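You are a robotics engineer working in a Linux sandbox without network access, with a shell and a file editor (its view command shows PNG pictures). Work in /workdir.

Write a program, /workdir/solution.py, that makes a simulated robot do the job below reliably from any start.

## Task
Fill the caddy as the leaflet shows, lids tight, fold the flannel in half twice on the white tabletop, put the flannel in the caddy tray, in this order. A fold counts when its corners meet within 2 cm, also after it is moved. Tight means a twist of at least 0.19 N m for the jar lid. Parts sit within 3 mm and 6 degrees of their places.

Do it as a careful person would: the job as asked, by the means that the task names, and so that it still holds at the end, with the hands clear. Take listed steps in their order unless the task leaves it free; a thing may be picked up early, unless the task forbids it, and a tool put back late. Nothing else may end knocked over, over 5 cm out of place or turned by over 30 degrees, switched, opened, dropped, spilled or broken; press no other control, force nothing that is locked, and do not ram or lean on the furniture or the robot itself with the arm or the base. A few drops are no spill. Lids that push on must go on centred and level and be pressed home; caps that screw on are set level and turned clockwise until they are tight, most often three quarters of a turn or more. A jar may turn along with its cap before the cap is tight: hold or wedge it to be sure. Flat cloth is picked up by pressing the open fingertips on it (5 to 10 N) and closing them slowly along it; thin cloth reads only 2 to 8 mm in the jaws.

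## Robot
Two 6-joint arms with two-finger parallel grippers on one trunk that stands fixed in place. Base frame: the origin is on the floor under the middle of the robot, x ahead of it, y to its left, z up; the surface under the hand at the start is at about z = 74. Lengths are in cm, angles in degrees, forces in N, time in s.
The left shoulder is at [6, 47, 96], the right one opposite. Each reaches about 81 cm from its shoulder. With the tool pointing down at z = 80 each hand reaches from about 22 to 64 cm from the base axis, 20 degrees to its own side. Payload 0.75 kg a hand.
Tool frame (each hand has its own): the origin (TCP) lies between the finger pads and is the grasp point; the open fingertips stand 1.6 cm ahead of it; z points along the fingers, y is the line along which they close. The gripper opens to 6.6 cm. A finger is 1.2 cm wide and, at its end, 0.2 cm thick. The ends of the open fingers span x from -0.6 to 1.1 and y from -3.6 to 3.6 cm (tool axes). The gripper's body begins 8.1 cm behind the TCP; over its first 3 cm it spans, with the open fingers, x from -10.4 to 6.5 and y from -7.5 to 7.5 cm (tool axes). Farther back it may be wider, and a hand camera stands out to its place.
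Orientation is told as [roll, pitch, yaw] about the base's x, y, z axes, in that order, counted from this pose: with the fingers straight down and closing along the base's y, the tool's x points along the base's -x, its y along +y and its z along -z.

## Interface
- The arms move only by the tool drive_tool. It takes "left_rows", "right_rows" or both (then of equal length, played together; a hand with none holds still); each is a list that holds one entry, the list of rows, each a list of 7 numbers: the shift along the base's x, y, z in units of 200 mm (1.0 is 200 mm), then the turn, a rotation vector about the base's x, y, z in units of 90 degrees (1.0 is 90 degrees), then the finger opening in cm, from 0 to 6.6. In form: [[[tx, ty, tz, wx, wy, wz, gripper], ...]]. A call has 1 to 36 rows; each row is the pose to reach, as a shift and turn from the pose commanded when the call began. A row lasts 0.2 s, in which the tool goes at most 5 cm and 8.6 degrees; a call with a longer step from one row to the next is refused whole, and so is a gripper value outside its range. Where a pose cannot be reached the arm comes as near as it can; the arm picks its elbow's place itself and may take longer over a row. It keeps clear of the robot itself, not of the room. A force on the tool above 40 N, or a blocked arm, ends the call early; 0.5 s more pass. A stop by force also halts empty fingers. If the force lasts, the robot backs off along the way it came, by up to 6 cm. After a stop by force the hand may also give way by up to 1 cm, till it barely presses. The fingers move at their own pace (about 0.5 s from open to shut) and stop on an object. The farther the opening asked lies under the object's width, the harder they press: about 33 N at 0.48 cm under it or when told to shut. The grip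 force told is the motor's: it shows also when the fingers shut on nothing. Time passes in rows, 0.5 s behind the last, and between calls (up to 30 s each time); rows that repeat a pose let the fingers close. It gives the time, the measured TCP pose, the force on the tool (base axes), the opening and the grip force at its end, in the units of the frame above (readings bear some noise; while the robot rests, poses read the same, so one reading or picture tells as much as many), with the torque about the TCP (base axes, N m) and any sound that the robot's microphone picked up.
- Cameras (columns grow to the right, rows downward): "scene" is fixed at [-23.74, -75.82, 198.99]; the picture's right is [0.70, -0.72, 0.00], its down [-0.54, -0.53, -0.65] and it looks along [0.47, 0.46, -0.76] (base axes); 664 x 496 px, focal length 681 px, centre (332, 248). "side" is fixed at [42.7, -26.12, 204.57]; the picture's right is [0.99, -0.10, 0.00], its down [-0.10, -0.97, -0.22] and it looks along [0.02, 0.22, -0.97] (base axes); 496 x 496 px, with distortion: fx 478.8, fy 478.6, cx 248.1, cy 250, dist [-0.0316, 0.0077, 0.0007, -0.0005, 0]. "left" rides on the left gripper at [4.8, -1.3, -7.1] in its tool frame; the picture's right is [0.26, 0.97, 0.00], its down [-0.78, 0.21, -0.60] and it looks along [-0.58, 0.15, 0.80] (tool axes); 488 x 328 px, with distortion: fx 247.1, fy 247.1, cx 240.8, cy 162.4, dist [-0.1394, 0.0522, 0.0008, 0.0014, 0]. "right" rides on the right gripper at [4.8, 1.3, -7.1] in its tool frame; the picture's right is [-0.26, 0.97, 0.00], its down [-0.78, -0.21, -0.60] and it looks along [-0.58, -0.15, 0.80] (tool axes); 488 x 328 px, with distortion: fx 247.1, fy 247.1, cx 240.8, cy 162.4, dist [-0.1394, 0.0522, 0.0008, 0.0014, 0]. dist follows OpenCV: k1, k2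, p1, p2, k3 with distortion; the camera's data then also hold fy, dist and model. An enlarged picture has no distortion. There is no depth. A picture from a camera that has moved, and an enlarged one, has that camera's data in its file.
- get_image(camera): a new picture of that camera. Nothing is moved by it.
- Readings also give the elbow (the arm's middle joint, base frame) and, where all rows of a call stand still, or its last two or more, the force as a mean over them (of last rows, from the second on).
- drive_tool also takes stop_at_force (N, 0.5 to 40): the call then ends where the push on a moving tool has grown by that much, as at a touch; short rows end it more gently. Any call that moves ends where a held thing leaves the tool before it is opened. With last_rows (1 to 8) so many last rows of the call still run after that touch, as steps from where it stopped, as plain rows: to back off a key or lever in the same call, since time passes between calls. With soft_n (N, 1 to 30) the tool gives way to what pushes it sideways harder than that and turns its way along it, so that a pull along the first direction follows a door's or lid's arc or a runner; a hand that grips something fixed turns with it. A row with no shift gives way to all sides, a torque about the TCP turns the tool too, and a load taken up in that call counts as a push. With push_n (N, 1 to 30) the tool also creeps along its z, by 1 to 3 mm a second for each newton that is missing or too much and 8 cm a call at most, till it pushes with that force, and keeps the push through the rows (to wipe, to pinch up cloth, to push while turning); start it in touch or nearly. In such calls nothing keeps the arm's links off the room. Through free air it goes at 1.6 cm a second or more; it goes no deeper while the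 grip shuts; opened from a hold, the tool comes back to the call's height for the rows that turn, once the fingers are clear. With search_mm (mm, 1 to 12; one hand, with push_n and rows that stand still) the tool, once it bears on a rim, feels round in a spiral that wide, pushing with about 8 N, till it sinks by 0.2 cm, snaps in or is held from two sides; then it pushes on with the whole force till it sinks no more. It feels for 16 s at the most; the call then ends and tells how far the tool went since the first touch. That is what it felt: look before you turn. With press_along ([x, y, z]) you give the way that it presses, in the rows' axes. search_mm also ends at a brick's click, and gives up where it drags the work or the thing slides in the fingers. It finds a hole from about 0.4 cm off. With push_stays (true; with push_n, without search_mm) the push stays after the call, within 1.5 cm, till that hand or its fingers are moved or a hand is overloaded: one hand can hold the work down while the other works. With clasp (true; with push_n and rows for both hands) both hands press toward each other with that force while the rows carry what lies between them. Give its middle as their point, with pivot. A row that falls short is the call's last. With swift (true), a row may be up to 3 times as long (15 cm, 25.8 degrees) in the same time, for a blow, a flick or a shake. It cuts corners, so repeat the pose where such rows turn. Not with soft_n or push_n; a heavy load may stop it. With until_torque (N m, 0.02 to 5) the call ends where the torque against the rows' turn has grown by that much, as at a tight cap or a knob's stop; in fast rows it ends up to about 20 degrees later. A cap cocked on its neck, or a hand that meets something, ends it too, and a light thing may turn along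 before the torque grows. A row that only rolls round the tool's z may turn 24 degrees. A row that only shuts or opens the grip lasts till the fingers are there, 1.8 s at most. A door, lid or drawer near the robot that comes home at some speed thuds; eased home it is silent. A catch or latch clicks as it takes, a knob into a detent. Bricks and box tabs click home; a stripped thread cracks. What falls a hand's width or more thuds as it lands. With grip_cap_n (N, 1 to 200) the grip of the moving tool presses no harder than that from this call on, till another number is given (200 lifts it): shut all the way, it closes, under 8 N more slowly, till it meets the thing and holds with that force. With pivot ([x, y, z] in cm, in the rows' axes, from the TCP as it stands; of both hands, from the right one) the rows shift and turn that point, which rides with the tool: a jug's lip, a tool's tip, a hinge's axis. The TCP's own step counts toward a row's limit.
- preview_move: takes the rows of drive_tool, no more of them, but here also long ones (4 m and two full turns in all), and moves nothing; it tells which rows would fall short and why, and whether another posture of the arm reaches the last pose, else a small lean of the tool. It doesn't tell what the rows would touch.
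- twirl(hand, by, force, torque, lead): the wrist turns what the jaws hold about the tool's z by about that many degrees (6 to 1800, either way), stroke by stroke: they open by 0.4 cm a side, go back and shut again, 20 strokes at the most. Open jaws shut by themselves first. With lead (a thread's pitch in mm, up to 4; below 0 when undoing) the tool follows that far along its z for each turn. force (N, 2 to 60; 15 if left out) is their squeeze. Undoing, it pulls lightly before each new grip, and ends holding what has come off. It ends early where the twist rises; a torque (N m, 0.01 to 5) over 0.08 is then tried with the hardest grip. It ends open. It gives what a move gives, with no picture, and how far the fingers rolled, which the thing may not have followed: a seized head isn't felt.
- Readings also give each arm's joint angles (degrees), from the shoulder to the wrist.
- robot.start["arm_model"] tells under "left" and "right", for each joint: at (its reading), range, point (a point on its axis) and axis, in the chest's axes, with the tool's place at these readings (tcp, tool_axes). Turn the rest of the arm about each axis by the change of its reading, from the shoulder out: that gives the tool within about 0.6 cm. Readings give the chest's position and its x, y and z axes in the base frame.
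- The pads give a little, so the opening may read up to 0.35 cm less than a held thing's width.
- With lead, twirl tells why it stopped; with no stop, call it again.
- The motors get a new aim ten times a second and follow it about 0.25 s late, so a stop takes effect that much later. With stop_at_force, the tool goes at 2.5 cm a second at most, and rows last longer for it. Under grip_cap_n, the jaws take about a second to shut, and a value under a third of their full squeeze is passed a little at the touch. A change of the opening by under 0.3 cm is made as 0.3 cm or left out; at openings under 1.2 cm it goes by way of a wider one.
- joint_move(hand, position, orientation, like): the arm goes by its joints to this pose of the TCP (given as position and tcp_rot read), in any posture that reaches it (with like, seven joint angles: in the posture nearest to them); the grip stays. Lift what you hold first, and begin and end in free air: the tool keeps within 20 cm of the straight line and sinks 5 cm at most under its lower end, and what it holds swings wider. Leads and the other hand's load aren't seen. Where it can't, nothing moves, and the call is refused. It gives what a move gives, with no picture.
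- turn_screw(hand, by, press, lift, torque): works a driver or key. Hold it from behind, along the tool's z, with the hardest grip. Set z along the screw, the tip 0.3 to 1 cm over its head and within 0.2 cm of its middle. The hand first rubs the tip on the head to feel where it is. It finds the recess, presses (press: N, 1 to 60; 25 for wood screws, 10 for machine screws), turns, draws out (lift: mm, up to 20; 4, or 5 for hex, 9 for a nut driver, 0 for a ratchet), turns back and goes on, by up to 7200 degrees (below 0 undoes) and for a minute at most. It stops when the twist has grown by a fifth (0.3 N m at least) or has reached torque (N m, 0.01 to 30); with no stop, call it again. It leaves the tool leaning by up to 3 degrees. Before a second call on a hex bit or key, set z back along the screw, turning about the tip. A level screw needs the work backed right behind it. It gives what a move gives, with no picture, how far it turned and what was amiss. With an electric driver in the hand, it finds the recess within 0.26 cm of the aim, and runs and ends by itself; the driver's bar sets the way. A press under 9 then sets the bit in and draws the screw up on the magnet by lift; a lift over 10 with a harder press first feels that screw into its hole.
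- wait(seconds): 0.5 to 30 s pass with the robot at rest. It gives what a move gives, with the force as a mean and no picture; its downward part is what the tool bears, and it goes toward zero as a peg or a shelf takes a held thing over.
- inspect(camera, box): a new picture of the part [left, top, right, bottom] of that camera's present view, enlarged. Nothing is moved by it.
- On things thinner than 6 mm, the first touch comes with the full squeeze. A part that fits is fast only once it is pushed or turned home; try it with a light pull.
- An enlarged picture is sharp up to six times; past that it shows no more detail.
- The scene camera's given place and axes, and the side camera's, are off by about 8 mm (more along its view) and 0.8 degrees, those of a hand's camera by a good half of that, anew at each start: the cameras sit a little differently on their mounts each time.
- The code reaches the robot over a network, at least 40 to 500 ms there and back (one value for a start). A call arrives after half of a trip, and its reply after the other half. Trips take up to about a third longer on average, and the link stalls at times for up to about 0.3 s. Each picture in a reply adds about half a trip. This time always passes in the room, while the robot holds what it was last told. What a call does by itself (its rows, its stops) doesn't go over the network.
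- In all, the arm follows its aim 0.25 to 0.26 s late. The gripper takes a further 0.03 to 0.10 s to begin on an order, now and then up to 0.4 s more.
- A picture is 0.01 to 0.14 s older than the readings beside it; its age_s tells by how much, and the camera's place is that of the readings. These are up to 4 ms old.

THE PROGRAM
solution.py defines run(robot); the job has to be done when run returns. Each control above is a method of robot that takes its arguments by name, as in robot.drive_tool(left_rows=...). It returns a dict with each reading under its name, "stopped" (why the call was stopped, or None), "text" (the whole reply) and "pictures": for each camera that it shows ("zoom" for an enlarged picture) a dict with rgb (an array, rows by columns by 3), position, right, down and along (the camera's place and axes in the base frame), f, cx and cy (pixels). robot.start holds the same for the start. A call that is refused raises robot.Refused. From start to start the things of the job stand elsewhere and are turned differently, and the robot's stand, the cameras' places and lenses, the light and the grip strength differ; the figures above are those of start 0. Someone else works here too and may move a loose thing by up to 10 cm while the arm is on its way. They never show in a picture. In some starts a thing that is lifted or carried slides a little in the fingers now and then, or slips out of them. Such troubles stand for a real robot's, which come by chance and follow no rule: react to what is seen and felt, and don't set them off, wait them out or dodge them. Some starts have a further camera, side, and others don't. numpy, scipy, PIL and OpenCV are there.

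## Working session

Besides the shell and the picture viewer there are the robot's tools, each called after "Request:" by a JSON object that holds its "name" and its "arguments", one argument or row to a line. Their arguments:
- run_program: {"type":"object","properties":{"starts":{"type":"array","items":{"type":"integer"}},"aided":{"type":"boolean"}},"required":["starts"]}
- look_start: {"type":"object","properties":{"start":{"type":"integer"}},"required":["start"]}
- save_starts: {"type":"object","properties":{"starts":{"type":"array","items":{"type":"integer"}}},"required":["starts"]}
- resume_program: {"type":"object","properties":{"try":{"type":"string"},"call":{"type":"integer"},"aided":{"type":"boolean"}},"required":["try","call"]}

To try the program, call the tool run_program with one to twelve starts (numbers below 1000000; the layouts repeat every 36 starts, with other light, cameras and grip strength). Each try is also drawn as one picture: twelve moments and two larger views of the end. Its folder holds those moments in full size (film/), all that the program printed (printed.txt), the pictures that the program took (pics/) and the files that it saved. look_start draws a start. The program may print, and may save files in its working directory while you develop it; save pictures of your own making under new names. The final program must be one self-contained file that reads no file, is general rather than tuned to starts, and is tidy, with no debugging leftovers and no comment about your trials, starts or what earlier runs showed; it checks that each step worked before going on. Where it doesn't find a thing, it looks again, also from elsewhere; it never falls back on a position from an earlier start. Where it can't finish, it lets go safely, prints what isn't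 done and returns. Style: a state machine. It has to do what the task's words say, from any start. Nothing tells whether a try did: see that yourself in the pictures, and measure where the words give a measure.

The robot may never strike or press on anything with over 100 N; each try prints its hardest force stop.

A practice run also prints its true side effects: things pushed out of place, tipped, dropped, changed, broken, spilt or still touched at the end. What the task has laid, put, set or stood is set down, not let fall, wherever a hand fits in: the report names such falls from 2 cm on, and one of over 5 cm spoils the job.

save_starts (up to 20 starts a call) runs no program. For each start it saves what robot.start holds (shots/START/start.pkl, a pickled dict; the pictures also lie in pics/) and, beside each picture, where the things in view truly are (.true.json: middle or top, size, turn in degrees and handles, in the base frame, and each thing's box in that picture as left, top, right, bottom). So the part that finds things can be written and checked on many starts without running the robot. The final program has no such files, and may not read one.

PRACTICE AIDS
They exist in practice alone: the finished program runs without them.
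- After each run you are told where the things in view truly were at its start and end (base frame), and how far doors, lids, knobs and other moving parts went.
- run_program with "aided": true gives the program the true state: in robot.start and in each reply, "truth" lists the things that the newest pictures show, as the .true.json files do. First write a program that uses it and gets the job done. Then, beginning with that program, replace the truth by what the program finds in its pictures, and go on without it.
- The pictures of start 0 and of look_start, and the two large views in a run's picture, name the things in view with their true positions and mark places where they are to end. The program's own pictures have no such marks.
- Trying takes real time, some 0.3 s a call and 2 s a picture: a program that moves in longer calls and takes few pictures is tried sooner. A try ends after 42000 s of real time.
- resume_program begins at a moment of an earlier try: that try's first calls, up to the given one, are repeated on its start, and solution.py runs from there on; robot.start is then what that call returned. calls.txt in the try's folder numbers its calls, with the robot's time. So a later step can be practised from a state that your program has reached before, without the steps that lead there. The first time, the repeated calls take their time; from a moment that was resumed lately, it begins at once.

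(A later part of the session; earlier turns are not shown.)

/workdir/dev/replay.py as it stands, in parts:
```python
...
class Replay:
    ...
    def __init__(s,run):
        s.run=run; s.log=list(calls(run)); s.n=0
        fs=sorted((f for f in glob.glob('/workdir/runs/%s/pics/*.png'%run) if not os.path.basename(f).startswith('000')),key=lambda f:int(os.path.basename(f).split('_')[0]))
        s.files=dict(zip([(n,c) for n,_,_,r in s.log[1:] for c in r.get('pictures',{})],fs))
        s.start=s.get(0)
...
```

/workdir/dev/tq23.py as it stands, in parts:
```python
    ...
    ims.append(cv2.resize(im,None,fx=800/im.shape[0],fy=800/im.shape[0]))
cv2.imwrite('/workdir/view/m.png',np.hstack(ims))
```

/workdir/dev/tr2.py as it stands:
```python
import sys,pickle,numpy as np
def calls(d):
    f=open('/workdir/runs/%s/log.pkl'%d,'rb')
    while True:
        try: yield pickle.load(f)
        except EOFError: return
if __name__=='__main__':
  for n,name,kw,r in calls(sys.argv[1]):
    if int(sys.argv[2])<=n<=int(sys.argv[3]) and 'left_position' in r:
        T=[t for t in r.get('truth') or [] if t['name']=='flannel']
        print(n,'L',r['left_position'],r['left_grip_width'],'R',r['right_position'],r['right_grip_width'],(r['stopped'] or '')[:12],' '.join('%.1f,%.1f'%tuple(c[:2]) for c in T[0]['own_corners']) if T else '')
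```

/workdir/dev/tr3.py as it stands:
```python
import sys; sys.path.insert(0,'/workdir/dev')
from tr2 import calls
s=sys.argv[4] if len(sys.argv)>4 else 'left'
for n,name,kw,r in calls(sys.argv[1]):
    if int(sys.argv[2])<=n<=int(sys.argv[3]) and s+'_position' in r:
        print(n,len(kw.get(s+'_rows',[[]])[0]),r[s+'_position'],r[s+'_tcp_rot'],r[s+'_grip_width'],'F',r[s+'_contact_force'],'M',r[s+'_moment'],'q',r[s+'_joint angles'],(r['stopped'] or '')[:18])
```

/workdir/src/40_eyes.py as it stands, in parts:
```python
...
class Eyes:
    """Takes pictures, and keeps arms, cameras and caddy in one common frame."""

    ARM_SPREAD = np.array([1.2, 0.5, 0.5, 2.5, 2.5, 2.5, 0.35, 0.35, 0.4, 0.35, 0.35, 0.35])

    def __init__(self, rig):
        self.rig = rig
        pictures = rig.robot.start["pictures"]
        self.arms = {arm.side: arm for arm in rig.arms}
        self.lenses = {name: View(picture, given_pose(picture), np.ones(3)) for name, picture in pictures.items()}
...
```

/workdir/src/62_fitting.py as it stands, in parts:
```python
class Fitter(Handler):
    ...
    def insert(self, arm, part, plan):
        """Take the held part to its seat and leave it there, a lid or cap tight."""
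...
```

Request:
{"name": "run_program", "arguments": {
  "starts": [7203,7204,7211,7212,7213,7217,7224,7228,7232,7233,7234,7235],
  "aided": true
}}

```text
start 7203: the program ran to its end; ended at 981 s after 554 calls; force stops 0; side effects: none; picture: runs/147_start7203/film.png
truly, at the start (base frame, cm): caddy middle [41.8, -29.3, 75.5], turned -23.0 degrees; soaking jar middle [48.2, 29.2, 76.8], turned -158.0 degrees; ring sieve middle [60.0, 41.0, 76.3], turned 7.0 degrees; silver wash bottle middle [27.0, 12.1, 78.5], turned 128.0 degrees; eye loupe middle [34.7, 34.4, 76.2], turned -81.0 degrees; ring brush middle [29.8, 41.8, 78.5], turned -53.0 degrees; jar lid middle [46.7, 53.1, 74.7], turned 41.0 degrees; bottle cap middle [40.8, 40.8, 75.0], turned 143.0 degrees; flannel middle [50.0, 5.5, 74.2], its own corners [[34.7, 19.3, 74.1], [35.7, -9.2, 74.3], [65.3, -8.5, 74.1], [64.4, 20.2, 74.1]], 97% lying open; white tabletop top [56.2, 7.5, 74.0], turned -90.0 degrees; caddy tray top [43.5, -25.0, 74.8], turned -23.0 degrees
truly, at the end (base frame, cm): caddy middle [41.8, -29.3, 75.5], turned -23.0 degrees; soaking jar middle [31.9, -36.1, 77.6], turned 95.0 degrees; ring sieve middle [31.9, -36.2, 77.5], turned -42.0 degrees; silver wash bottle middle [37.9, -40.6, 79.3], turned 53.0 degrees; eye loupe middle [43.9, -43.2, 77.0], turned -78.0 degrees; ring brush middle [42.7, -37.3, 79.4], turned 86.0 degrees; jar lid middle [31.9, -36.1, 80.0], turned 121.0 degrees; bottle cap middle [37.9, -40.6, 83.4], turned 69.0 degrees; flannel middle [43.8, -26.1, 75.3], its own corners [[48.0, -32.7, 74.9], [48.3, -34.4, 75.9], [48.8, -34.3, 75.4], [47.6, -35.8, 74.9]], 27% lying open; white tabletop top [56.2, 7.5, 74.0], turned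 -90.0 degrees; caddy tray top [43.6, -25.0, 74.8], turned -23.0 degrees
done

start 7204: the program ran to its end; ended at 1029 s after 549 calls; force stops 0; side effects: none; picture: runs/147_start7204/film.png
truly, at the start (base frame, cm): caddy middle [45.1, -30.3, 75.5], turned -108.0 degrees; soaking jar middle [50.6, 52.4, 76.8], turned 92.0 degrees; ring sieve middle [41.0, 31.6, 76.3], turned 24.0 degrees; silver wash bottle middle [32.1, -8.8, 78.5], turned 175.0 degrees; eye loupe middle [27.9, 37.3, 76.2], turned 118.0 degrees; ring brush middle [34.3, 33.1, 78.5], turned -107.0 degrees; jar lid middle [57.5, 27.4, 74.7], turned -25.0 degrees; bottle cap middle [47.5, 21.1, 75.0], turned -12.0 degrees; flannel middle [48.2, 4.5, 74.2], its own corners [[31.9, 17.2, 74.1], [34.9, -11.2, 74.3], [64.5, -8.3, 74.1], [61.6, 20.2, 74.1]], 96% lying open; white tabletop top [56.2, 7.5, 74.0], turned -90.0 degrees; caddy tray top [49.5, -31.7, 74.8], turned -108.0 degrees
truly, at the end (base frame, cm): caddy middle [45.1, -30.3, 75.5], turned -108.0 degrees; soaking jar middle [37.4, -21.2, 77.6], turned -166.0 degrees; ring sieve middle [37.6, -21.0, 77.5], turned 153.0 degrees; silver wash bottle middle [33.4, -27.4, 79.3], turned 154.0 degrees; eye loupe middle [31.4, -33.8, 77.0], turned 36.0 degrees; ring brush middle [37.3, -32.1, 79.3], turned -111.0 degrees; jar lid middle [37.4, -21.2, 80.0], turned 126.0 degrees; bottle cap middle [33.4, -27.4, 83.4], turned -51.0 degrees; flannel middle [49.4, -32.0, 75.3], its own corners [[40.2, -35.7, 74.9], [40.3, -35.4, 75.7], [40.8, -36.7, 75.3], [40.1, -36.0, 75.1]], 26% lying open; white tabletop top [56.2, 7.5, 74.0], turned -90.0 degrees; caddy tray top [49.5, -31.7, 74.8], turned -108.0 degrees
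done

start 7211: the program ran to its end; ended at 872 s after 540 calls; force stops 0; side effects: none; picture: runs/147_start7211/film.png
truly, at the start (base frame, cm): caddy middle [45.2, -30.5, 75.5], turned -87.0 degrees; soaking jar middle [55.4, 41.5, 76.8], turned -93.0 degrees; ring sieve middle [34.4, 20.8, 76.3], turned 146.0 degrees; silver wash bottle middle [38.6, 35.2, 78.5], turned -60.0 degrees; eye loupe middle [32.5, 51.1, 76.2], turned 25.0 degrees; ring brush middle [47.5, 41.3, 78.5], turned -117.0 degrees; jar lid middle [51.6, 24.7, 74.7], turned -174.0 degrees; bottle cap middle [28.9, 0.1, 75.0], turned -159.0 degrees; flannel middle [48.2, 4.5, 74.2], its own corners [[31.9, 17.2, 74.1], [34.9, -11.2, 74.3], [64.5, -8.3, 74.1], [61.6, 20.2, 74.1]], 96% lying open; white tabletop top [56.2, 7.5, 74.0], turned -90.0 degrees; caddy tray top [49.8, -30.3, 74.8], turned -87.0 degrees
truly, at the end (base frame, cm): caddy middle [45.2, -30.5, 75.5], turned -87.0 degrees; soaking jar middle [34.8, -24.7, 77.6], turned 60.0 degrees; ring sieve middle [34.8, -24.7, 77.5], turned -65.0 degrees; silver wash bottle middle [33.3, -31.9, 79.3], turned -132.0 degrees; eye loupe middle [33.6, -38.6, 77.0], turned -70.0 degrees; ring brush middle [38.4, -34.9, 79.3], turned -117.0 degrees; jar lid middle [34.8, -24.7, 80.0], turned 151.0 degrees; bottle cap middle [33.3, -31.9, 83.4], turned 165.0 degrees; flannel middle [50.1, -31.0, 75.3], its own corners [[43.1, -37.9, 74.9], [42.3, -36.9, 75.7], [43.2, -37.4, 75.2], [42.4, -38.0, 75.1]], 26% lying open; white tabletop top [56.2, 7.5, 74.0], turned -90.0 degrees; caddy tray top [49.8, -30.3, 74.8], turned -87.0 degrees
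done

start 7212: the program ran to its end; ended at 999 s after 552 calls; force stops 0; side effects: none; picture: runs/147_start7212/film.png
truly, at the start (base frame, cm): caddy middle [37.1, -28.0, 75.5], turned 7.0 degrees; soaking jar middle [27.3, 5.4, 76.8], turned -96.0 degrees; ring sieve middle [58.7, 26.4, 76.3], turned 12.0 degrees; silver wash bottle middle [48.8, 34.1, 78.5], turned 157.0 degrees; eye loupe middle [31.9, 25.8, 76.2], turned 19.0 degrees; ring brush middle [27.4, 39.6, 78.5], turned -72.0 degrees; jar lid middle [36.8, 52.5, 74.7], turned -125.0 degrees; bottle cap middle [39.8, 37.3, 75.0], turned -48.0 degrees; flannel middle [48.2, 4.5, 74.2], its own corners [[31.9, 17.2, 74.1], [34.9, -11.2, 74.3], [64.5, -8.3, 74.1], [61.6, 20.2, 74.1]], 96% lying open; white tabletop top [56.2, 7.5, 74.0], turned -90.0 degrees; caddy tray top [36.5, -23.5, 74.8], turned 7.0 degrees
truly, at the end (base frame, cm): caddy middle [37.1, -28.0, 75.5], turned 7.0 degrees; soaking jar middle [32.0, -38.7, 77.6], turned 54.0 degrees; ring sieve middle [32.1, -38.7, 77.5], turned 177.0 degrees; silver wash bottle middle [39.5, -39.9, 79.3], turned 48.0 degrees; eye loupe middle [46.0, -39.0, 77.0], turned 70.0 degrees; ring brush middle [42.0, -34.4, 79.3], turned 85.0 degrees; jar lid middle [32.0, -38.7, 80.0], turned 170.0 degrees; bottle cap middle [39.5, -39.9, 83.4], turned -110.0 degrees; flannel middle [36.9, -23.0, 75.3], its own corners [[44.5, -29.7, 74.9], [43.8, -29.5, 75.7], [44.2, -29.0, 75.3], [44.7, -29.8, 75.1]], 26% lying open; white tabletop top [56.2, 7.5, 74.0], turned -90.0 degrees; caddy tray top [36.5, -23.5, 74.8], turned 7.0 degrees
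done

start 7213: the program ran to its end; ended at 1051 s after 583 calls; force stops 0; side effects: none; picture: runs/147_start7213/film.png
truly, at the start (base frame, cm): caddy middle [45.5, -25.8, 75.5], turned 95.0 degrees; soaking jar middle [28.3, 6.7, 76.8], turned 172.0 degrees; ring sieve middle [31.4, 43.4, 76.3], turned -8.0 degrees; silver wash bottle middle [33.2, 36.8, 78.5], turned 70.0 degrees; eye loupe middle [44.3, 30.1, 76.2], turned -42.0 degrees; ring brush middle [30.8, 31.2, 78.5], turned -62.0 degrees; jar lid middle [32.1, 51.1, 74.7], turned -140.0 degrees; bottle cap middle [47.9, 37.6, 75.0], turned -164.0 degrees; flannel middle [50.6, 4.7, 74.2], its own corners [[34.6, 17.9, 74.1], [37.1, -10.8, 74.3], [65.8, -8.6, 75.6], [64.3, 20.2, 74.1]], 96% lying open; white tabletop top [56.2, 7.5, 74.0], turned -90.0 degrees; caddy tray top [40.9, -26.1, 74.8], turned 95.0 degrees
truly, at the end (base frame, cm): caddy middle [45.5, -25.8, 75.5], turned 95.0 degrees; soaking jar middle [55.9, -31.3, 77.6], turned 1.0 degrees; ring sieve middle [55.8, -31.4, 77.5], turned 101.0 degrees; silver wash bottle middle [57.4, -24.1, 79.3], turned -19.0 degrees; eye loupe middle [56.9, -17.4, 77.0], turned 135.0 degrees; ring brush middle [52.2, -21.2, 79.3], turned -151.0 degrees; jar lid middle [55.9, -31.3, 80.0], turned -159.0 degrees; bottle cap middle [57.4, -24.1, 83.4], turned 156.0 degrees; flannel middle [40.6, -25.8, 75.2], its own corners [[33.3, -32.2, 74.9], [33.6, -32.7, 75.6], [33.8, -32.7, 75.3], [33.1, -32.7, 75.0]], 26% lying open; white tabletop top [56.2, 7.5, 74.0], turned -90.0 degrees; caddy tray top [40.9, -26.1, 74.8], turned 95.0 degrees
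seat: the jar is not where it was
done

start 7217: the program ran to its end; ended at 1056 s after 547 calls; force stops 0; side effects: none; picture: runs/147_start7217/film.png
truly, at the start (base frame, cm): caddy middle [46.0, -31.0, 75.5], turned -77.0 degrees; soaking jar middle [61.1, 40.4, 76.8], turned 134.0 degrees; ring sieve middle [56.3, 22.7, 76.3], turned 109.0 degrees; silver wash bottle middle [36.4, 49.0, 78.5], turned 91.0 degrees; eye loupe middle [43.2, 35.5, 76.2], turned -102.0 degrees; ring brush middle [37.1, 38.1, 78.5], turned -125.0 degrees; jar lid middle [30.2, 21.7, 74.7], turned 19.0 degrees; bottle cap middle [31.8, 35.5, 75.0], turned -167.0 degrees; flannel middle [50.7, 4.0, 74.2], its own corners [[34.2, 16.3, 74.1], [37.8, -12.0, 74.3], [67.4, -8.5, 74.4], [63.7, 20.0, 74.1]], 97% lying open; white tabletop top [56.2, 7.5, 74.0], turned -90.0 degrees; caddy tray top [50.4, -30.0, 74.8], turned -77.0 degrees
truly, at the end (base frame, cm): caddy middle [46.0, -31.0, 75.5], turned -77.0 degrees; soaking jar middle [34.7, -27.1, 77.6], turned -43.0 degrees; ring sieve middle [34.5, -27.0, 77.5], turned -121.0 degrees; silver wash bottle middle [34.4, -34.5, 79.3], turned 9.0 degrees; eye loupe middle [35.9, -41.0, 77.0], turned -157.0 degrees; ring brush middle [40.1, -36.5, 79.3], turned -99.0 degrees; jar lid middle [34.7, -27.1, 80.0], turned 45.0 degrees; bottle cap middle [34.4, -34.5, 83.4], turned 39.0 degrees; flannel middle [50.6, -29.6, 75.3], its own corners [[45.5, -37.5, 74.9], [44.9, -38.0, 75.6], [45.4, -38.3, 75.2], [45.1, -37.7, 75.1]], 26% lying open; white tabletop top [56.2, 7.5, 74.0], turned -90.0 degrees; caddy tray top [50.4, -30.0, 74.8], turned -77.0 degrees
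done

start 7224: the program ran to its end; ended at 964 s after 570 calls; force stops 0; side effects: none; picture: runs/147_start7224/film.png
truly, at the start (base frame, cm): caddy middle [41.0, -18.3, 75.5], turned -94.0 degrees; soaking jar middle [53.4, 39.1, 76.8], turned 55.0 degrees; ring sieve middle [40.0, 40.4, 76.3], turned -135.0 degrees; silver wash bottle middle [34.7, 30.1, 78.5], turned 76.0 degrees; eye loupe middle [27.0, 28.4, 76.2], turned -163.0 degrees; ring brush middle [44.6, 45.9, 78.5], turned -76.0 degrees; jar lid middle [24.5, 47.9, 74.7], turned -68.0 degrees; bottle cap middle [24.0, 10.5, 75.0], turned 90.0 degrees; flannel middle [43.2, 9.5, 74.2], its own corners [[26.9, 22.2, 74.1], [29.9, -6.2, 74.3], [59.5, -3.3, 74.1], [56.6, 25.2, 74.1]], 96% lying open; white tabletop top [51.2, 12.5, 74.0], turned -90.0 degrees; caddy tray top [45.6, -18.6, 74.8], turned -94.0 degrees; leaflet middle [72.6, -6.8, 87.3], turned -92.0 degrees; supply carton middle [75.5, 52.0, 79.0], turned -87.0 degrees
truly, at the end (base frame, cm): caddy middle [40.9, -18.2, 75.5], turned -94.0 degrees; soaking jar middle [31.3, -11.1, 77.6], turned -102.0 degrees; ring sieve middle [31.2, -11.1, 77.5], turned 4.0 degrees; silver wash bottle middle [28.9, -18.1, 79.3], turned 24.0 degrees; eye loupe middle [28.5, -24.7, 77.0], turned 151.0 degrees; ring brush middle [33.7, -21.7, 79.3], turned -95.0 degrees; jar lid middle [31.3, -11.1, 80.0], turned -15.0 degrees; bottle cap middle [28.9, -18.1, 83.4], turned 1.0 degrees; flannel middle [45.3, -19.6, 75.2], its own corners [[37.2, -25.3, 74.9], [38.0, -25.9, 75.7], [38.3, -26.2, 75.2], [37.2, -25.7, 74.9]], 26% lying open; white tabletop top [51.2, 12.5, 74.0], turned -90.0 degrees; caddy tray top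 [45.5, -18.6, 74.8], turned -94.0 degrees
done

start 7228: the program ran to its end; ended at 1070 s after 603 calls; force stops 0; side effects: none; picture: runs/147_start7228/film.png
truly, at the start (base frame, cm): caddy middle [46.0, -28.0, 75.5], turned -111.0 degrees; soaking jar middle [43.9, 39.5, 76.8], turned 95.0 degrees; ring sieve middle [40.6, 51.8, 76.3], turned -97.0 degrees; silver wash bottle middle [42.0, 24.0, 78.5], turned -130.0 degrees; eye loupe middle [28.2, 22.4, 76.2], turned -179.0 degrees; ring brush middle [44.7, 29.5, 78.5], turned -63.0 degrees; jar lid middle [33.4, 38.3, 74.7], turned -66.0 degrees; bottle cap middle [29.0, 14.8, 75.0], turned -98.0 degrees; flannel middle [46.7, 4.6, 74.2], its own corners [[30.2, 17.1, 74.1], [33.7, -11.3, 74.3], [63.2, -8.0, 74.1], [59.8, 20.5, 74.1]], 97% lying open; white tabletop top [56.2, 7.5, 74.0], turned -90.0 degrees; caddy tray top [50.3, -29.7, 74.8], turned -111.0 degrees
truly, at the end (base frame, cm): caddy middle [45.9, -28.1, 75.5], turned -111.0 degrees; soaking jar middle [38.9, -18.6, 77.6], turned -155.0 degrees; ring sieve middle [38.9, -18.7, 77.5], turned -4.0 degrees; silver wash bottle middle [34.4, -24.4, 79.3], turned 122.0 degrees; eye loupe middle [32.0, -30.6, 77.0], turned 129.0 degrees; ring brush middle [37.9, -29.2, 79.4], turned -67.0 degrees; jar lid middle [38.9, -18.6, 80.0], turned -87.0 degrees; bottle cap middle [34.4, -24.4, 83.4], turned -123.0 degrees; flannel middle [45.7, 2.0, 74.2], its own corners [[60.5, -4.2, 74.1], [31.0, -5.4, 74.1], [30.9, -5.4, 74.3], [60.7, -4.9, 74.3]], 52% lying open; white tabletop top [56.2, 7.5, 74.0], turned -90.0 degrees; caddy tray top [50.2, -29.7, 74.8], turned -111.0 degrees
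hand_over: the jar is not where it was
fold_twice: the fingers do not hold the flannel as meant
fold_twice: the fingers do not hold the flannel as meant
fold_twice: the fingers do not hold the flannel as meant
fold_twice: the fingers do not hold the flannel as meant
not done: fold it again, put it in the tray

start 7232: the program ran to its end; ended at 900 s after 533 calls; force stops 0; side effects: none; picture: runs/147_start7232/film.png
truly, at the start (base frame, cm): caddy middle [39.3, -28.4, 75.5], turned 10.0 degrees; soaking jar middle [35.3, 26.2, 76.8], turned -98.0 degrees; ring sieve middle [28.3, 18.8, 76.3], turned 75.0 degrees; silver wash bottle middle [52.5, 24.1, 78.5], turned 62.0 degrees; eye loupe middle [36.1, 35.3, 76.2], turned 44.0 degrees; ring brush middle [30.4, 41.1, 78.5], turned -120.0 degrees; jar lid middle [31.2, 53.3, 74.7], turned -32.0 degrees; bottle cap middle [29.7, 7.9, 75.0], turned 46.0 degrees; flannel middle [48.2, 4.5, 74.2], its own corners [[31.9, 17.2, 74.1], [34.9, -11.2, 74.3], [64.5, -8.3, 74.1], [61.6, 20.2, 74.1]], 96% lying open; white tabletop top [56.2, 7.5, 74.0], turned -90.0 degrees; caddy tray top [38.5, -23.9, 74.8], turned 10.0 degrees
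truly, at the end (base frame, cm): caddy middle [39.3, -28.4, 75.5], turned 10.0 degrees; soaking jar middle [34.6, -39.4, 77.6], turned 57.0 degrees; ring sieve middle [34.6, -39.3, 77.5], turned -114.0 degrees; silver wash bottle middle [42.1, -40.1, 79.3], turned 2.0 degrees; eye loupe middle [48.6, -38.9, 77.0], turned 78.0 degrees; ring brush middle [44.4, -34.7, 79.3], turned 51.0 degrees; jar lid middle [34.6, -39.4, 80.0], turned -70.0 degrees; bottle cap middle [42.1, -40.1, 83.4], turned -9.0 degrees; flannel middle [38.5, -24.8, 75.2], its own corners [[46.2, -30.9, 74.9], [46.6, -30.0, 75.7], [47.1, -29.6, 75.3], [46.8, -30.9, 75.0]], 27% lying open; white tabletop top [56.2, 7.5, 74.0], turned -90.0 degrees; caddy tray top [38.5, -23.9, 74.8], turned 10.0 degrees
done

start 7233: the program ran to its end; ended at 1109 s after 597 calls; force stops 0; side effects: none; picture: runs/147_start7233/film.png
truly, at the start (base frame, cm): caddy middle [46.9, -31.0, 75.5], turned 70.0 degrees; soaking jar middle [32.6, 28.0, 76.8], turned -9.0 degrees; ring sieve middle [32.9, 40.0, 76.3], turned 20.0 degrees; silver wash bottle middle [48.6, 54.4, 78.5], turned 135.0 degrees; eye loupe middle [44.2, 34.2, 76.2], turned -122.0 degrees; ring brush middle [26.3, 32.2, 78.5], turned -59.0 degrees; jar lid middle [54.0, 41.6, 74.7], turned 42.0 degrees; bottle cap middle [50.0, 23.3, 75.0], turned -127.0 degrees; flannel middle [47.0, 6.3, 74.2], its own corners [[30.8, 19.1, 74.1], [33.7, -9.3, 74.3], [63.2, -6.6, 74.1], [60.5, 21.9, 74.1]], 97% lying open; white tabletop top [56.2, 7.5, 74.0], turned -90.0 degrees; caddy tray top [42.6, -29.5, 74.8], turned 70.0 degrees
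truly, at the end (base frame, cm): caddy middle [46.9, -31.0, 75.5], turned 70.0 degrees; soaking jar middle [54.2, -40.5, 77.6], turned -109.0 degrees; ring sieve middle [54.1, -40.3, 77.5], turned 135.0 degrees; silver wash bottle middle [58.5, -34.4, 79.3], turned 51.0 degrees; eye loupe middle [60.8, -28.2, 77.0], turned 38.0 degrees; ring brush middle [54.9, -29.7, 79.4], turned -166.0 degrees; jar lid middle [54.2, -40.5, 80.0], turned 23.0 degrees; bottle cap middle [58.5, -34.4, 83.4], turned -174.0 degrees; flannel middle [45.6, -0.6, 74.2], its own corners [[61.1, -6.3, 74.1], [31.3, -8.9, 74.1], [31.1, -8.3, 74.2], [61.0, -6.7, 74.2]], 51% lying open; white tabletop top [56.2, 7.5, 74.0], turned -90.0 degrees; caddy tray top [42.6, -29.5, 74.8], turned 70.0 degrees
fold_twice: the fingers do not hold the flannel as meant
fold_twice: the fingers do not hold the flannel as meant
fold_twice: the fingers do not hold the flannel as meant
fold_twice: the fingers do not hold the flannel as meant
not done: fold it again, put it in the tray

start 7234: the program ran to its end; ended at 1115 s after 575 calls; force stops 0; side effects: none; picture: runs/147_start7234/film.png
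truly, at the start (base frame, cm): caddy middle [38.4, -29.9, 75.5], turned 176.0 degrees; soaking jar middle [45.5, 52.9, 76.8], turned -68.0 degrees; ring sieve middle [51.7, 30.7, 76.3], turned 147.0 degrees; silver wash bottle middle [40.1, 33.0, 78.5], turned 33.0 degrees; eye loupe middle [32.5, 41.5, 76.2], turned -142.0 degrees; ring brush middle [50.9, 38.3, 78.5], turned -108.0 degrees; jar lid middle [33.5, 23.9, 74.7], turned 174.0 degrees; bottle cap middle [26.5, 34.5, 75.0], turned 87.0 degrees; flannel middle [47.3, 6.4, 74.2], its own corners [[31.2, 19.3, 74.1], [33.9, -9.2, 74.3], [63.5, -6.6, 74.1], [60.8, 22.0, 74.1]], 97% lying open; white tabletop top [56.2, 7.5, 74.0], turned -90.0 degrees; caddy tray top [38.1, -34.5, 74.8], turned 176.0 degrees
truly, at the end (base frame, cm): caddy middle [38.4, -29.9, 75.5], turned 176.0 degrees; soaking jar middle [45.4, -20.3, 77.6], turned 78.0 degrees; ring sieve middle [45.4, -20.5, 77.5], turned 8.0 degrees; silver wash bottle middle [38.4, -17.9, 79.3], turned -51.0 degrees; eye loupe middle [31.7, -17.5, 77.0], turned 131.0 degrees; ring brush middle [34.9, -22.7, 79.3], turned -162.0 degrees; jar lid middle [45.4, -20.3, 80.0], turned -133.0 degrees; bottle cap middle [38.4, -17.9, 83.4], turned 62.0 degrees; flannel middle [38.4, -34.3, 75.2], its own corners [[44.3, -42.2, 74.9], [44.7, -41.7, 75.6], [44.9, -41.4, 75.3], [44.8, -42.3, 75.0]], 26% lying open; white tabletop top [56.2, 7.5, 74.0], turned -90.0 degrees; caddy tray top [38.1, -34.5, 74.8], turned 176.0 degrees
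done

start 7235: the program ran to its end; ended at 996 s after 546 calls; force stops 0; side effects: none; picture: runs/147_start7235/film.png
truly, at the start (base frame, cm): caddy middle [43.5, -24.6, 75.5], turned -101.0 degrees; soaking jar middle [28.0, 5.0, 76.8], turned -158.0 degrees; ring sieve middle [35.1, 44.8, 76.3], turned -61.0 degrees; silver wash bottle middle [43.3, 38.1, 78.5], turned 72.0 degrees; eye loupe middle [51.5, 31.2, 76.2], turned -52.0 degrees; ring brush middle [34.6, 32.2, 78.5], turned -82.0 degrees; jar lid middle [53.0, 44.4, 74.7], turned 19.0 degrees; bottle cap middle [39.7, 22.4, 75.0], turned 150.0 degrees; flannel middle [48.2, 4.5, 74.2], its own corners [[31.9, 17.2, 74.1], [34.9, -11.2, 74.3], [64.5, -8.3, 74.1], [61.6, 20.2, 74.1]], 96% lying open; white tabletop top [56.2, 7.5, 74.0], turned -90.0 degrees; caddy tray top [48.0, -25.4, 74.8], turned -101.0 degrees
truly, at the end (base frame, cm): caddy middle [43.5, -24.6, 75.5], turned -101.0 degrees; soaking jar middle [34.8, -16.5, 77.6], turned 22.0 degrees; ring sieve middle [34.8, -16.3, 77.5], turned 53.0 degrees; silver wash bottle middle [31.6, -23.1, 79.3], turned -5.0 degrees; eye loupe middle [30.4, -29.6, 77.0], turned -130.0 degrees; ring brush middle [35.9, -27.3, 79.3], turned -79.0 degrees; jar lid middle [34.8, -16.5, 80.0], turned -54.0 degrees; bottle cap middle [31.6, -23.1, 83.4], turned 126.0 degrees; flannel middle [48.5, -25.7, 75.2], its own corners [[39.9, -30.9, 74.9], [40.2, -30.5, 75.7], [40.6, -30.8, 75.3], [39.8, -31.2, 75.0]], 27% lying open; white tabletop top [56.2, 7.5, 74.0], turned -90.0 degrees; caddy tray top [48.0, -25.4, 74.8], turned -101.0 degrees
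done
```

```bash
cd /workdir && cat dev/c2.sh dev/s1.sh; dev/c2.sh 147 | cut -c1-330; for s in 7228 7233; do grep -E "SEEN|TROUBLE|SLID|SCOOP|F2|DOWN|DRAG" runs/147_start$s/debug.txt | tail -32 | cut -c1-200; echo; done
```

```text
#!/bin/bash
# compact cloth results of a run
cd /workdir; for d in runs/$1*; do echo -n "${d#runs/*start}: "; tr '\n' ' ' < $d/debug.txt | grep -oE "gaps \[[^]]*\]|grip [0-9.]+ Q|clamp [0-9.]+ Q-tip( [-0-9.]+){3}|seen err( [-0-9.]+){2}|Q-tip( [-0-9.]+){3} Emoved( [-0-9.]+){2}|end SPREAD [0-9.]+ Q-E( [-0-9.]+){3}|scoop [0-9.]+|AGAIN|true( [0-9]+\.[0-9]){4}|TRAY [^|]*|tray SPREAD [0-9.]+|TROUBLE [0-9]+" | awk '/gaps/{g=$0;next} {if(g)printf "%s|",g; g=""; printf "%s|",$0}' | sed 's/SPREAD //g; s/  */ /g'; echo; done
#!/bin/bash
cd /workdir; for r in "$@"; do for d in runs/${r}_*; do echo -n "${d#runs/}: "; tr '\n' ' ' < $d/debug.txt | grep -oE "VAR \{[^}]*\}|true spread [0-9.]+|SLID right \[[^]]*\] \[[^]]*\]|scoop [^|A-Z]*|AGAIN|true( [0-9]+\.[0-9]){4}|tray SPREAD [0-9.]+|TROUBLE [0-9]+ [a-z_ ]*|CRASH.*" | tr '\n' '|' | tr -s ' '; echo; done; done
7203: gaps [0.5 0.9]|grip 0.27 Q|clamp 0.25 Q-tip -2.0 -1.4 2.3|seen err -0.5 0.2|Q-tip 0.6 -1.2 2.8 Emoved 0.6 0.7|end 1.52 Q-E 0.0 1.2 0.4|scoop 0.34|true 9.2 10.2 10.6 10.5|TRAY [-1. -0.] (-1, 10, 0) |tray 3.13|
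7204: gaps [0.3 0.5]|grip 0.27 Q|clamp 0.27 Q-tip -2.4 -2.5 2.1|seen err -0.4 0.5|Q-tip 0.7 -2.5 2.7 Emoved 1.2 1.6|end 0.88 Q-E -0.5 0.2 0.4|scoop 0.41|true 8.8 10.3 10.6 10.8|TRAY [-1. 0.] (-1, 10, 0) |tray 1.45|
7211: gaps [0.2 0.6]|grip 0.24 Q|clamp 0.24 Q-tip -2.7 -2.7 1.8|seen err 0.4 0.5|Q-tip -0.1 -2.4 2.3 Emoved 1.6 1.1|end 1.40 Q-E -0.8 0.2 0.6|scoop 0.44|true 8.6 9.6 10.5 11.0|TRAY [-1. 0.] (-1, 10, 0) |tray 1.51|
7212: gaps [0.3 0.6]|grip 0.26 Q|clamp 0.26 Q-tip -2.6 -2.1 2.2|seen err -0.1 -0.0|Q-tip 0.1 -1.9 2.8 Emoved 1.2 1.1|end 1.55 Q-E -1.0 0.1 0.6|scoop 0.49|AGAIN|true 8.1 9.1 10.2 10.3|TRAY [-1. 0.] (-1, 10, 0) |tray 1.12|
7213: TROUBLE 66|gaps [0.3 0.5]|grip 0.26 Q|clamp 0.26 Q-tip -2.5 -2.3 2.1|seen err -0.1 -0.1|Q-tip 0.3 -2.1 2.7 Emoved 1.2 0.8|end 0.93 Q-E -0.1 0.5 0.5|scoop 0.30|true 9.3 9.9 10.5 10.4|TRAY [1. 0.] (-1, 10, 0) |tray 0.91|
7217: gaps [0.2 0.4]|grip 0.24 Q|clamp 0.23 Q-tip -1.8 -2.3 2.4|seen err -1.0 -0.1|Q-tip 1.4 -2.1 2.9 Emoved 0.3 0.2|end 1.67 Q-E 0.9 1.1 0.4|scoop 0.32|true 9.5 10.4 10.2 10.2|TRAY [-1. 0.] (-1, 10, 0) |tray 1.05|
7224: gaps [0.2 1.1]|grip 0.29 Q|clamp 0.25 Q-tip -2.7 -2.3 2.2|seen err -0.0 0.8|Q-tip 0.1 -2.0 2.8 Emoved 0.5 0.8|end 1.05 Q-E 0.2 0.8 0.4|scoop 0.36|true 9.6 10.5 10.9 10.9|TRAY [-1. -0.] (-1, 10, 0) |tray 1.45|
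7228: TROUBLE 56|gaps [0.4 0.8]|grip 0.00 Q|TROUBLE 503|gaps [0.3 0.8]|grip 0.00 Q|TROUBLE 538|gaps [0.3 0.8]|grip 0.00 Q|TROUBLE 559|gaps [0.2 0.8]|grip 0.40 Q|TROUBLE 593|
7232: gaps [0.6 0.8]|grip 0.27 Q|clamp 0.24 Q-tip -2.9 -1.6 2.5|seen err 0.1 -0.2|Q-tip -0.3 -1.4 2.8 Emoved 0.5 0.7|end 1.32 Q-E 0.2 0.7 0.5|scoop 0.36|true 8.9 10.1 10.3 10.3|TRAY [-1. 0.] (-1, 10, 0) |tray 1.63|
7233: gaps [0.2 0.4]|grip 0.00 Q|TROUBLE 509|gaps [0.2 0.4]|grip 0.46 Q|TROUBLE 545|gaps [0.2 0.4]|grip 0.46 Q|TROUBLE 566|gaps [0.2 0.4]|grip 0.53 Q|TROUBLE 587|
7234: gaps [0.8 1. ]|grip 0.26 Q|clamp 0.23 Q-tip -2.9 -1.5 2.5|seen err 0.3 -0.3|Q-tip -0.1 -1.5 2.8 Emoved 0.5 0.4|end 1.05 Q-E 0.1 0.6 0.5|scoop 0.29|true 9.0 9.6 10.2 10.0|TRAY [1. 0.] (-1, 10, 0) |tray 1.08|
7235: gaps [0.3 0.5]|grip 0.25 Q|clamp 0.25 Q-tip -2.7 -2.4 2.1|seen err 0.2 0.4|Q-tip -0.0 -2.3 2.6 Emoved 1.4 0.9|end 1.18 Q-E -0.7 0.3 0.5|scoop 0.45|true 8.7 9.4 10.6 10.6|TRAY [-1. -0.] (-1, 10, 0) |tray 1.07|
TROUBLE 56 hand_over the jar is not where it was [(array([44.36, 39.01, 83.32]), 6.6), (array([ 27.66, -49.84, 101.81]), 6.6)]
SEEN 449 0 [47.2  4.2  5.9] [28.4 29.7 28.9 30. ] [1. 1. 1. 1.] true 
DRAG [47.21  4.18  5.87] [42.  7. -0.] [(0, 0, 1.0), (0, 0, 0.65)]
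SEEN 464 0 [42.   7.2  2.4] [29.8 29.6 29.7 29.6] [1. 1. 1. 1.] true 
DOWN left [0.56 0.   0.5  0.44] [0.46 0.11 0.24 0.11]
DOWN right [0.62 0.5  0.56 0.56] [0.21 0.53 0.29 0.3 ]
SEEN 481 1 [36.5  7.1  0.1] [30.  14.8 29.8 14.7] [1.  0.8 0.9 1. ] true gaps [0.4 0.8]
DRAG [36.47  7.1   0.13] [ 46.5   2.  -90. ] [(25, 0, 1.0), (0, 0, 1.0)]
SEEN 495 1 [ 46.8   1.8 -90.2] [30.2 14.9 29.8 14.8] [1. 1. 1. 1.] true gaps [0.4 0.8]
DOWN left [0.88 0.69 0.69 0.  ] [0.26 0.15 0.17 0.28]
F2SLID left [ 5.1 -3.4 -7.5] [-0.13  0.04  0.05]
SCOOP left 0.35 0.0
TROUBLE 503 fold_twice the fingers do not hold the flannel as meant [(array([33.79,  7.88, 75.9 ]), 0.0), (array([33.65, -9.41, 90.83]), 4.96)]
SEEN 516 1 [ 46.    1.1 -83. ] [30.1 14.9 29.7 14.8] [1.  1.  0.9 1. ] true gaps [0.3 0.7]
DRAG [ 45.98   1.15 -83.01] [ 46.5   2.  -90. ] [(25, 0, 1.0), (0, 0, 1.0)]
SEEN 530 1 [ 46.4   1.7 -89.8] [30.2 14.8 29.9 14.8] [1. 1. 1. 1.] true gaps [0.3 0.8]
DOWN left [0.88 0.75 0.75 0.  ] [0.25 0.13 0.23 0.22]
F2SLID left [ 5.6 -3.5 -7. ] [-0.13  0.12 -0.21]
SCOOP left 0.35 0.0
TROUBLE 538 fold_twice the fingers do not hold the flannel as meant [(array([33.37,  7.52, 76.03]), 0.0), (array([33.2 , -9.51, 90.75]), 4.96)]
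SEEN 551 1 [ 45.9   1.1 -84.8] [30.2 14.9 29.7 14.8] [1. 1. 1. 1.] true gaps [0.3 0.8]
DOWN left [0.94 0.69 0.69 0.  ] [0.28 0.08 0.15 0.17]
F2SLID left [ 4.6 -4.7 -8.4] [-0.09  0.02 -0.27]
SCOOP left 0.32 0.0
TROUBLE 559 fold_twice the fingers do not hold the flannel as meant [(array([32.45,  5.8 , 76.02]), 0.0), (array([ 34.  , -11.2 ,  90.92]), 4.96)]
SEEN 572 1 [ 45.4   0.8 -81.4] [30.1 14.8 29.8 14.8] [1. 1. 1. 1.] true gaps [0.2 0.7]
DRAG [ 45.43   0.79 -81.36] [ 46.5   2.  -90. ] [(25, 0, 1.0), (0, 0, 1.0)]
SEEN 585 1 [ 46.3   1.8 -90.7] [30.  14.8 29.8 15. ] [1. 1. 1. 1.] true gaps [0.2 0.8]
DOWN left [0.94 0.69 0.62 0.  ] [0.23 0.14 0.24 0.27]
F2SLID left [ 6.7 -3.6 -8.4] [-0.06 -0.04 -0.13]
SCOOP left 0.32 0.4
TROUBLE 593 fold_twice the fingers do not hold the flannel as meant [(array([33.47,  7.94, 75.97]), 0.4), (array([32.84, -9.08, 90.71]), 4.96)]

SEEN 452 0 [47.5  6.4  5.2] [28.2 29.8 28.6 29.9] [1.  0.8 0.9 1. ] true 
DRAG [47.46  6.43  5.24] [40.4  1.   0. ] [(0, 0, 1.0), (0, 0, 1.0)]
SEEN 467 0 [40.5  1.4  1.1] [30.  29.7 29.9 29.7] [1.  0.9 0.9 1. ] true 
DOWN left [0.44 0.   0.5  0.31] [0.61 0.   0.16 0.08]
DOWN right [0.56 0.5  0.56 0.62] [0.55 0.81 0.73 0.98]
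SEEN 486 1 [35.2  1.5  1.2] [30.3 14.8 29.8 14.8] [1.  0.5 0.9 1. ] true gaps [0.3 0.5]
DRAG [35.16  1.47  1.25] [ 46.5   0.  -90. ] [(25, 0, 1.0), (0, 0, 1.0)]
SEEN 501 1 [ 46.7   0.2 -89.3] [29.8 15.  30.2 14.9] [1.  1.  0.9 0.6] true gaps [0.2 0.4]
DOWN left [0.81 0.56 0.81 0.  ] [0.22 0.22 0.1  0.2 ]
F2SLID left [ 5.8 -4.4 -6.8] [-0.26  0.18 -0.08]
SCOOP left 0.0 0.0
TROUBLE 509 fold_twice the fingers do not hold the flannel as meant [(array([33.9 ,  6.5 , 75.63]), 0.0), (array([ 33.41, -11.02,  90.74]), 5.02)]
SEEN 522 1 [ 45.9  -0.5 -83.1] [30.2 14.9 30.  14.9] [1.  1.  0.9 1. ] true gaps [0.2 0.5]
DRAG [ 45.91  -0.51 -83.08] [ 46.5   0.  -90. ] [(25, 0, 1.0), (0, 0, 1.0)]
SEEN 537 1 [ 46.4  -0.  -88.5] [29.7 14.9 30.3 15. ] [1.  1.  0.9 0.5] true gaps [0.2 0.4]
DOWN left [0.88 0.56 0.81 0.  ] [0.24 0.13 0.04 0.21]
F2SLID left [ 6.3 -4.3 -7.4] [-0.18  0.03 -0.03]
SCOOP left -0.03 0.46
TROUBLE 545 fold_twice the fingers do not hold the flannel as meant [(array([33.52,  6.17, 75.63]), 0.46), (array([ 33.15, -11.24,  90.79]), 5.02)]
SEEN 558 1 [ 46.3  -0.2 -88.7] [29.7 14.7 30.  15.1] [1.  1.  0.9 0.9] true gaps [0.2 0.4]
DOWN left [0.81 0.5  0.81 0.  ] [0.28 0.24 0.12 0.18]
F2SLID left [ 5.2 -3.2 -7.2] [-0.26  0.16 -0.07]
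SCOOP left -0.03 0.46
TROUBLE 566 fold_twice the fingers do not hold the flannel as meant [(array([33.37,  5.28, 75.66]), 0.46), (array([ 33.43, -11.82,  90.76]), 5.02)]
SEEN 579 1 [ 46.1  -0.3 -87.2] [29.7 14.5 30.  15.2] [1.  1.  0.9 0.9] true gaps [0.2 0.4]
DOWN left [0.81 0.5  0.81 0.  ] [0.23 0.04 0.29 0.14]
F2SLID left [ 5.6 -3.9 -7.9] [-0.18  0.09 -0.2 ]
SCOOP left -0.05 0.53
TROUBLE 587 fold_twice the fingers do not hold the flannel as meant [(array([33.36,  4.7 , 75.79]), 0.53), (array([ 33.54, -12.16,  90.88]), 5.02)]
```

```bash
cd /workdir && cat > dev/pc.py <<'E'
"""pc.py height cols RUN:call ... -> view/m.png (picture taken at or next after that call)"""
import sys,glob,os,cv2,numpy as np; sys.path.insert(0,'/workdir/dev')
from tr2 import calls
H,cols=int(sys.argv[1]),int(sys.argv[2]); ims=[]; C={}
for a in sys.argv[3:]:
    run,n=a.split(':'); 
    if run not in C:
        log=list(calls(run)); fs=sorted((f for f in glob.glob('/workdir/runs/%s/pics/*.png'%run) if not os.path.basename(f).startswith('000')),key=lambda f:int(os.path.basename(f).split('_')[0]))
        C[run]=list(zip([n for n,_,_,r in log[1:] for c in r.get('pictures',{})],fs))
    for k in n.split(','):
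        k,f=next((m,f) for m,f in C[run] if m>=int(k)); im=cv2.imread(f); im=cv2.resize(im,(int(H*1.49),H),interpolation=cv2.INTER_CUBIC)
        cv2.putText(im,'%s:%d'%(run.split('start')[1],k),(4,16),0,.55,(0,255,255),1); ims.append(im)
while len(ims)%cols: ims.append(0*ims[0])
cv2.imwrite('/workdir/view/m.png',np.vstack([np.hstack(ims[k:k+cols]) for k in range(0,len(ims),cols)]))
E
python3 dev/pc.py 300 4 147_start7228:503,538,559,593 147_start7233:509,545,566,587; for s in 7228:496:503 7233:502:509; do IFS=: read a b c <<< $s; python3 dev/tr3.py 147_start$a $b $c left | cut -c1-190; done; for d in runs/14[67]_*; do echo -n "${d#runs/*start} "; grep -E "SLID left|SCOOP left" $d/debug.txt | head -2 | tr '\n' ' ' | cut -c1-120; echo; done
```

```text
496 21 [35.27, 8.46, 89.83] [-21.2, 1.1, 0.8] 5.03 F [0.5, -0.8, 2.8] M [0.18, 0.14, -0.14] q [46.7, 20.8, 0.0, 95.8, 19.8, 49.9, 36.6] 
498 16 [38.78, 10.66, 77.74] [-57.3, 3.2, -1.7] 5.03 F [-5.1, 3.3, 4.2] M [0.23, -0.12, 0.02] q [30.0, 41.4, 0.0, 109.1, 94.3, 49.2, -50.5] 
499 3 [39.0, 10.52, 77.29] [-57.9, 3.1, -1.3] 5.03 F [-2.7, 2.2, 5.3] M [0.02, 0.02, -0.1] q [30.0, 42.4, 0.0, 108.6, 95.7, 49.6, -51.7] 
500 6 [38.99, 10.61, 77.0] [-58.5, 3.8, -1.3] 4.91 F [-10.4, 8.9, 16.8] M [0.37, 0.13, 0.02] q [29.6, 43.3, 0.0, 108.2, 95.9, 50.5, -51.8] 
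501 21 [32.78, 6.63, 77.13] [-58.2, 3.1, -1.1] 5.03 F [5.1, -3.4, -7.5] M [0.08, -0.03, -0.07] q [40.2, 40.4, 0.0, 115.5, 110.4, 46.4, -59.5] 
502 10 [32.7, 7.85, 75.59] [-49.0, 3.1, -0.8] 0.0 F [-0.8, 1.4, -6.7] M [-0.25, 0.13, -0.04] q [41.1, 38.8, 0.0, 115.1, 101.9, 37.7, -51.3] 
502 21 [35.65, 6.2, 90.43] [-23.0, 0.3, -1.0] 5.02 F [1.9, -1.6, 2.2] M [0.18, 0.11, -0.09] q [47.8, 23.1, 0.0, 91.4, 20.6, 50.5, 35.7] 
504 16 [39.75, 9.19, 78.15] [-58.2, 0.3, -2.1] 5.02 F [-6.1, 3.8, 4.6] M [0.18, -0.09, 0.0] q [31.2, 42.2, 0.0, 106.2, 95.6, 48.4, -51.8] 
505 3 [39.92, 9.08, 77.69] [-58.3, 0.4, -1.5] 5.02 F [-4.1, 4.5, 3.5] M [-0.12, 0.04, -0.23] q [31.3, 43.0, 0.0, 105.9, 96.8, 48.2, -52.5] 
506 6 [39.92, 9.03, 77.06] [-58.4, 0.4, -1.4] 4.95 F [-9.1, 7.4, 11.7] M [0.19, 0.11, 0.11] q [31.3, 44.1, 0.0, 105.6, 97.6, 48.3, -53.5] 
507 21 [33.73, 5.05, 77.24] [-58.5, -0.1, -1.4] 5.02 F [5.8, -4.4, -6.8] M [-0.08, 0.01, -0.11] q [41.5, 41.4, 0.0, 112.3, 111.9, 44.7, -61.4] 
508 10 [33.59, 6.27, 75.63] [-49.3, 0.1, -1.4] 0.0 F [-1.1, 0.5, -5.3] M [-0.25, 0.14, -0.06] q [42.4, 40.0, 0.0, 112.0, 102.9, 36.0, -52.7] 
3600 F2SLID left [ 5.4 -4.6 -8.6] [-0.16  0.05  0.03] SCOOP left 0.12 0.28 

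3601 F2SLID left [ 5.2 -4.2 -7.3] [-0.11  0.13 -0.14] SCOOP left 0.01 0.23 

3608 F2SLID left [ 5.1 -3.8 -6.9] [-0.21  0.16 -0.07] SCOOP left -0.1 0.25 

3609 F2SLID left [ 6.  -4.4 -7.4] [-0.14  0.01 -0.06] SCOOP left 0.09 0.26 

3610 F2SLID left [ 5.9 -4.  -9.3] [-0.18  0.17 -0.07] SCOOP left 0.35 0.27 

3614 F2SLID left [ 5.8 -2.3 -8.5] [-0.23  0.   -0.18] SCOOP left 0.04 0.23 

3615 F2SLID left [ 4.5 -3.5 -7.7] [-0.24 -0.05 -0.15] SCOOP left -0.06 0.26 

3624 
3626 F2SLID left [ 6.4 -4.5 -8.1] [-0.16  0.14  0.01] SCOOP left 0.16 0.24 

3629 F2SLID left [ 6.5 -3.6 -8.1] [-0.1   0.15 -0.05] SCOOP left 0.05 0.25 

3630 F2SLID left [ 4.6 -3.  -7.4] [-0.55 -0.18  0.01] SCOOP left 0.28 0.25 

3631 
7203 F2SLID left [ 5.9 -4.  -8.2] [-0.2   0.17 -0.08] SCOOP left -0.05 0.27 

7204 F2SLID left [ 6.2 -4.1 -8.3] [-0.11  0.08 -0.09] SCOOP left 0.06 0.27 

7211 F2SLID left [ 5.6 -3.5 -6. ] [-0.47 -0.2  -0.03] SCOOP left 0.11 0.24 

7212 F2SLID left [ 5.6 -3.7 -7.8] [-0.22  0.2  -0.08] SCOOP left 0.19 0.26 

7213 F2SLID left [ 6.7 -5.2 -7.8] [-0.3   0.16 -0.2 ] SCOOP left 0.03 0.26 

7217 F2SLID left [ 6.3 -4.1 -8. ] [-0.18  0.17 -0.13] SCOOP left -0.02 0.24 

7224 F2SLID left [ 6.8 -2.4 -7.8] [-0.15 -0.02 -0.02] SCOOP left 0.0 0.29 

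7228 F2SLID left [ 5.1 -3.4 -7.5] [-0.13  0.04  0.05] SCOOP left 0.35 0.0 

7232 F2SLID left [ 5.4 -2.9 -9.3] [-0.18  0.11 -0.09] SCOOP left 0.19 0.27 

7233 F2SLID left [ 5.8 -4.4 -6.8] [-0.26  0.18 -0.08] SCOOP left 0.0 0.0 

7234 F2SLID left [ 5.7 -3.3 -7.9] [-0.24  0.06 -0.11] SCOOP left 0.22 0.26 

7235 F2SLID left [ 7.  -3.2 -7.3] [-0.27  0.02  0.  ] SCOOP left 0.12 0.25 
```

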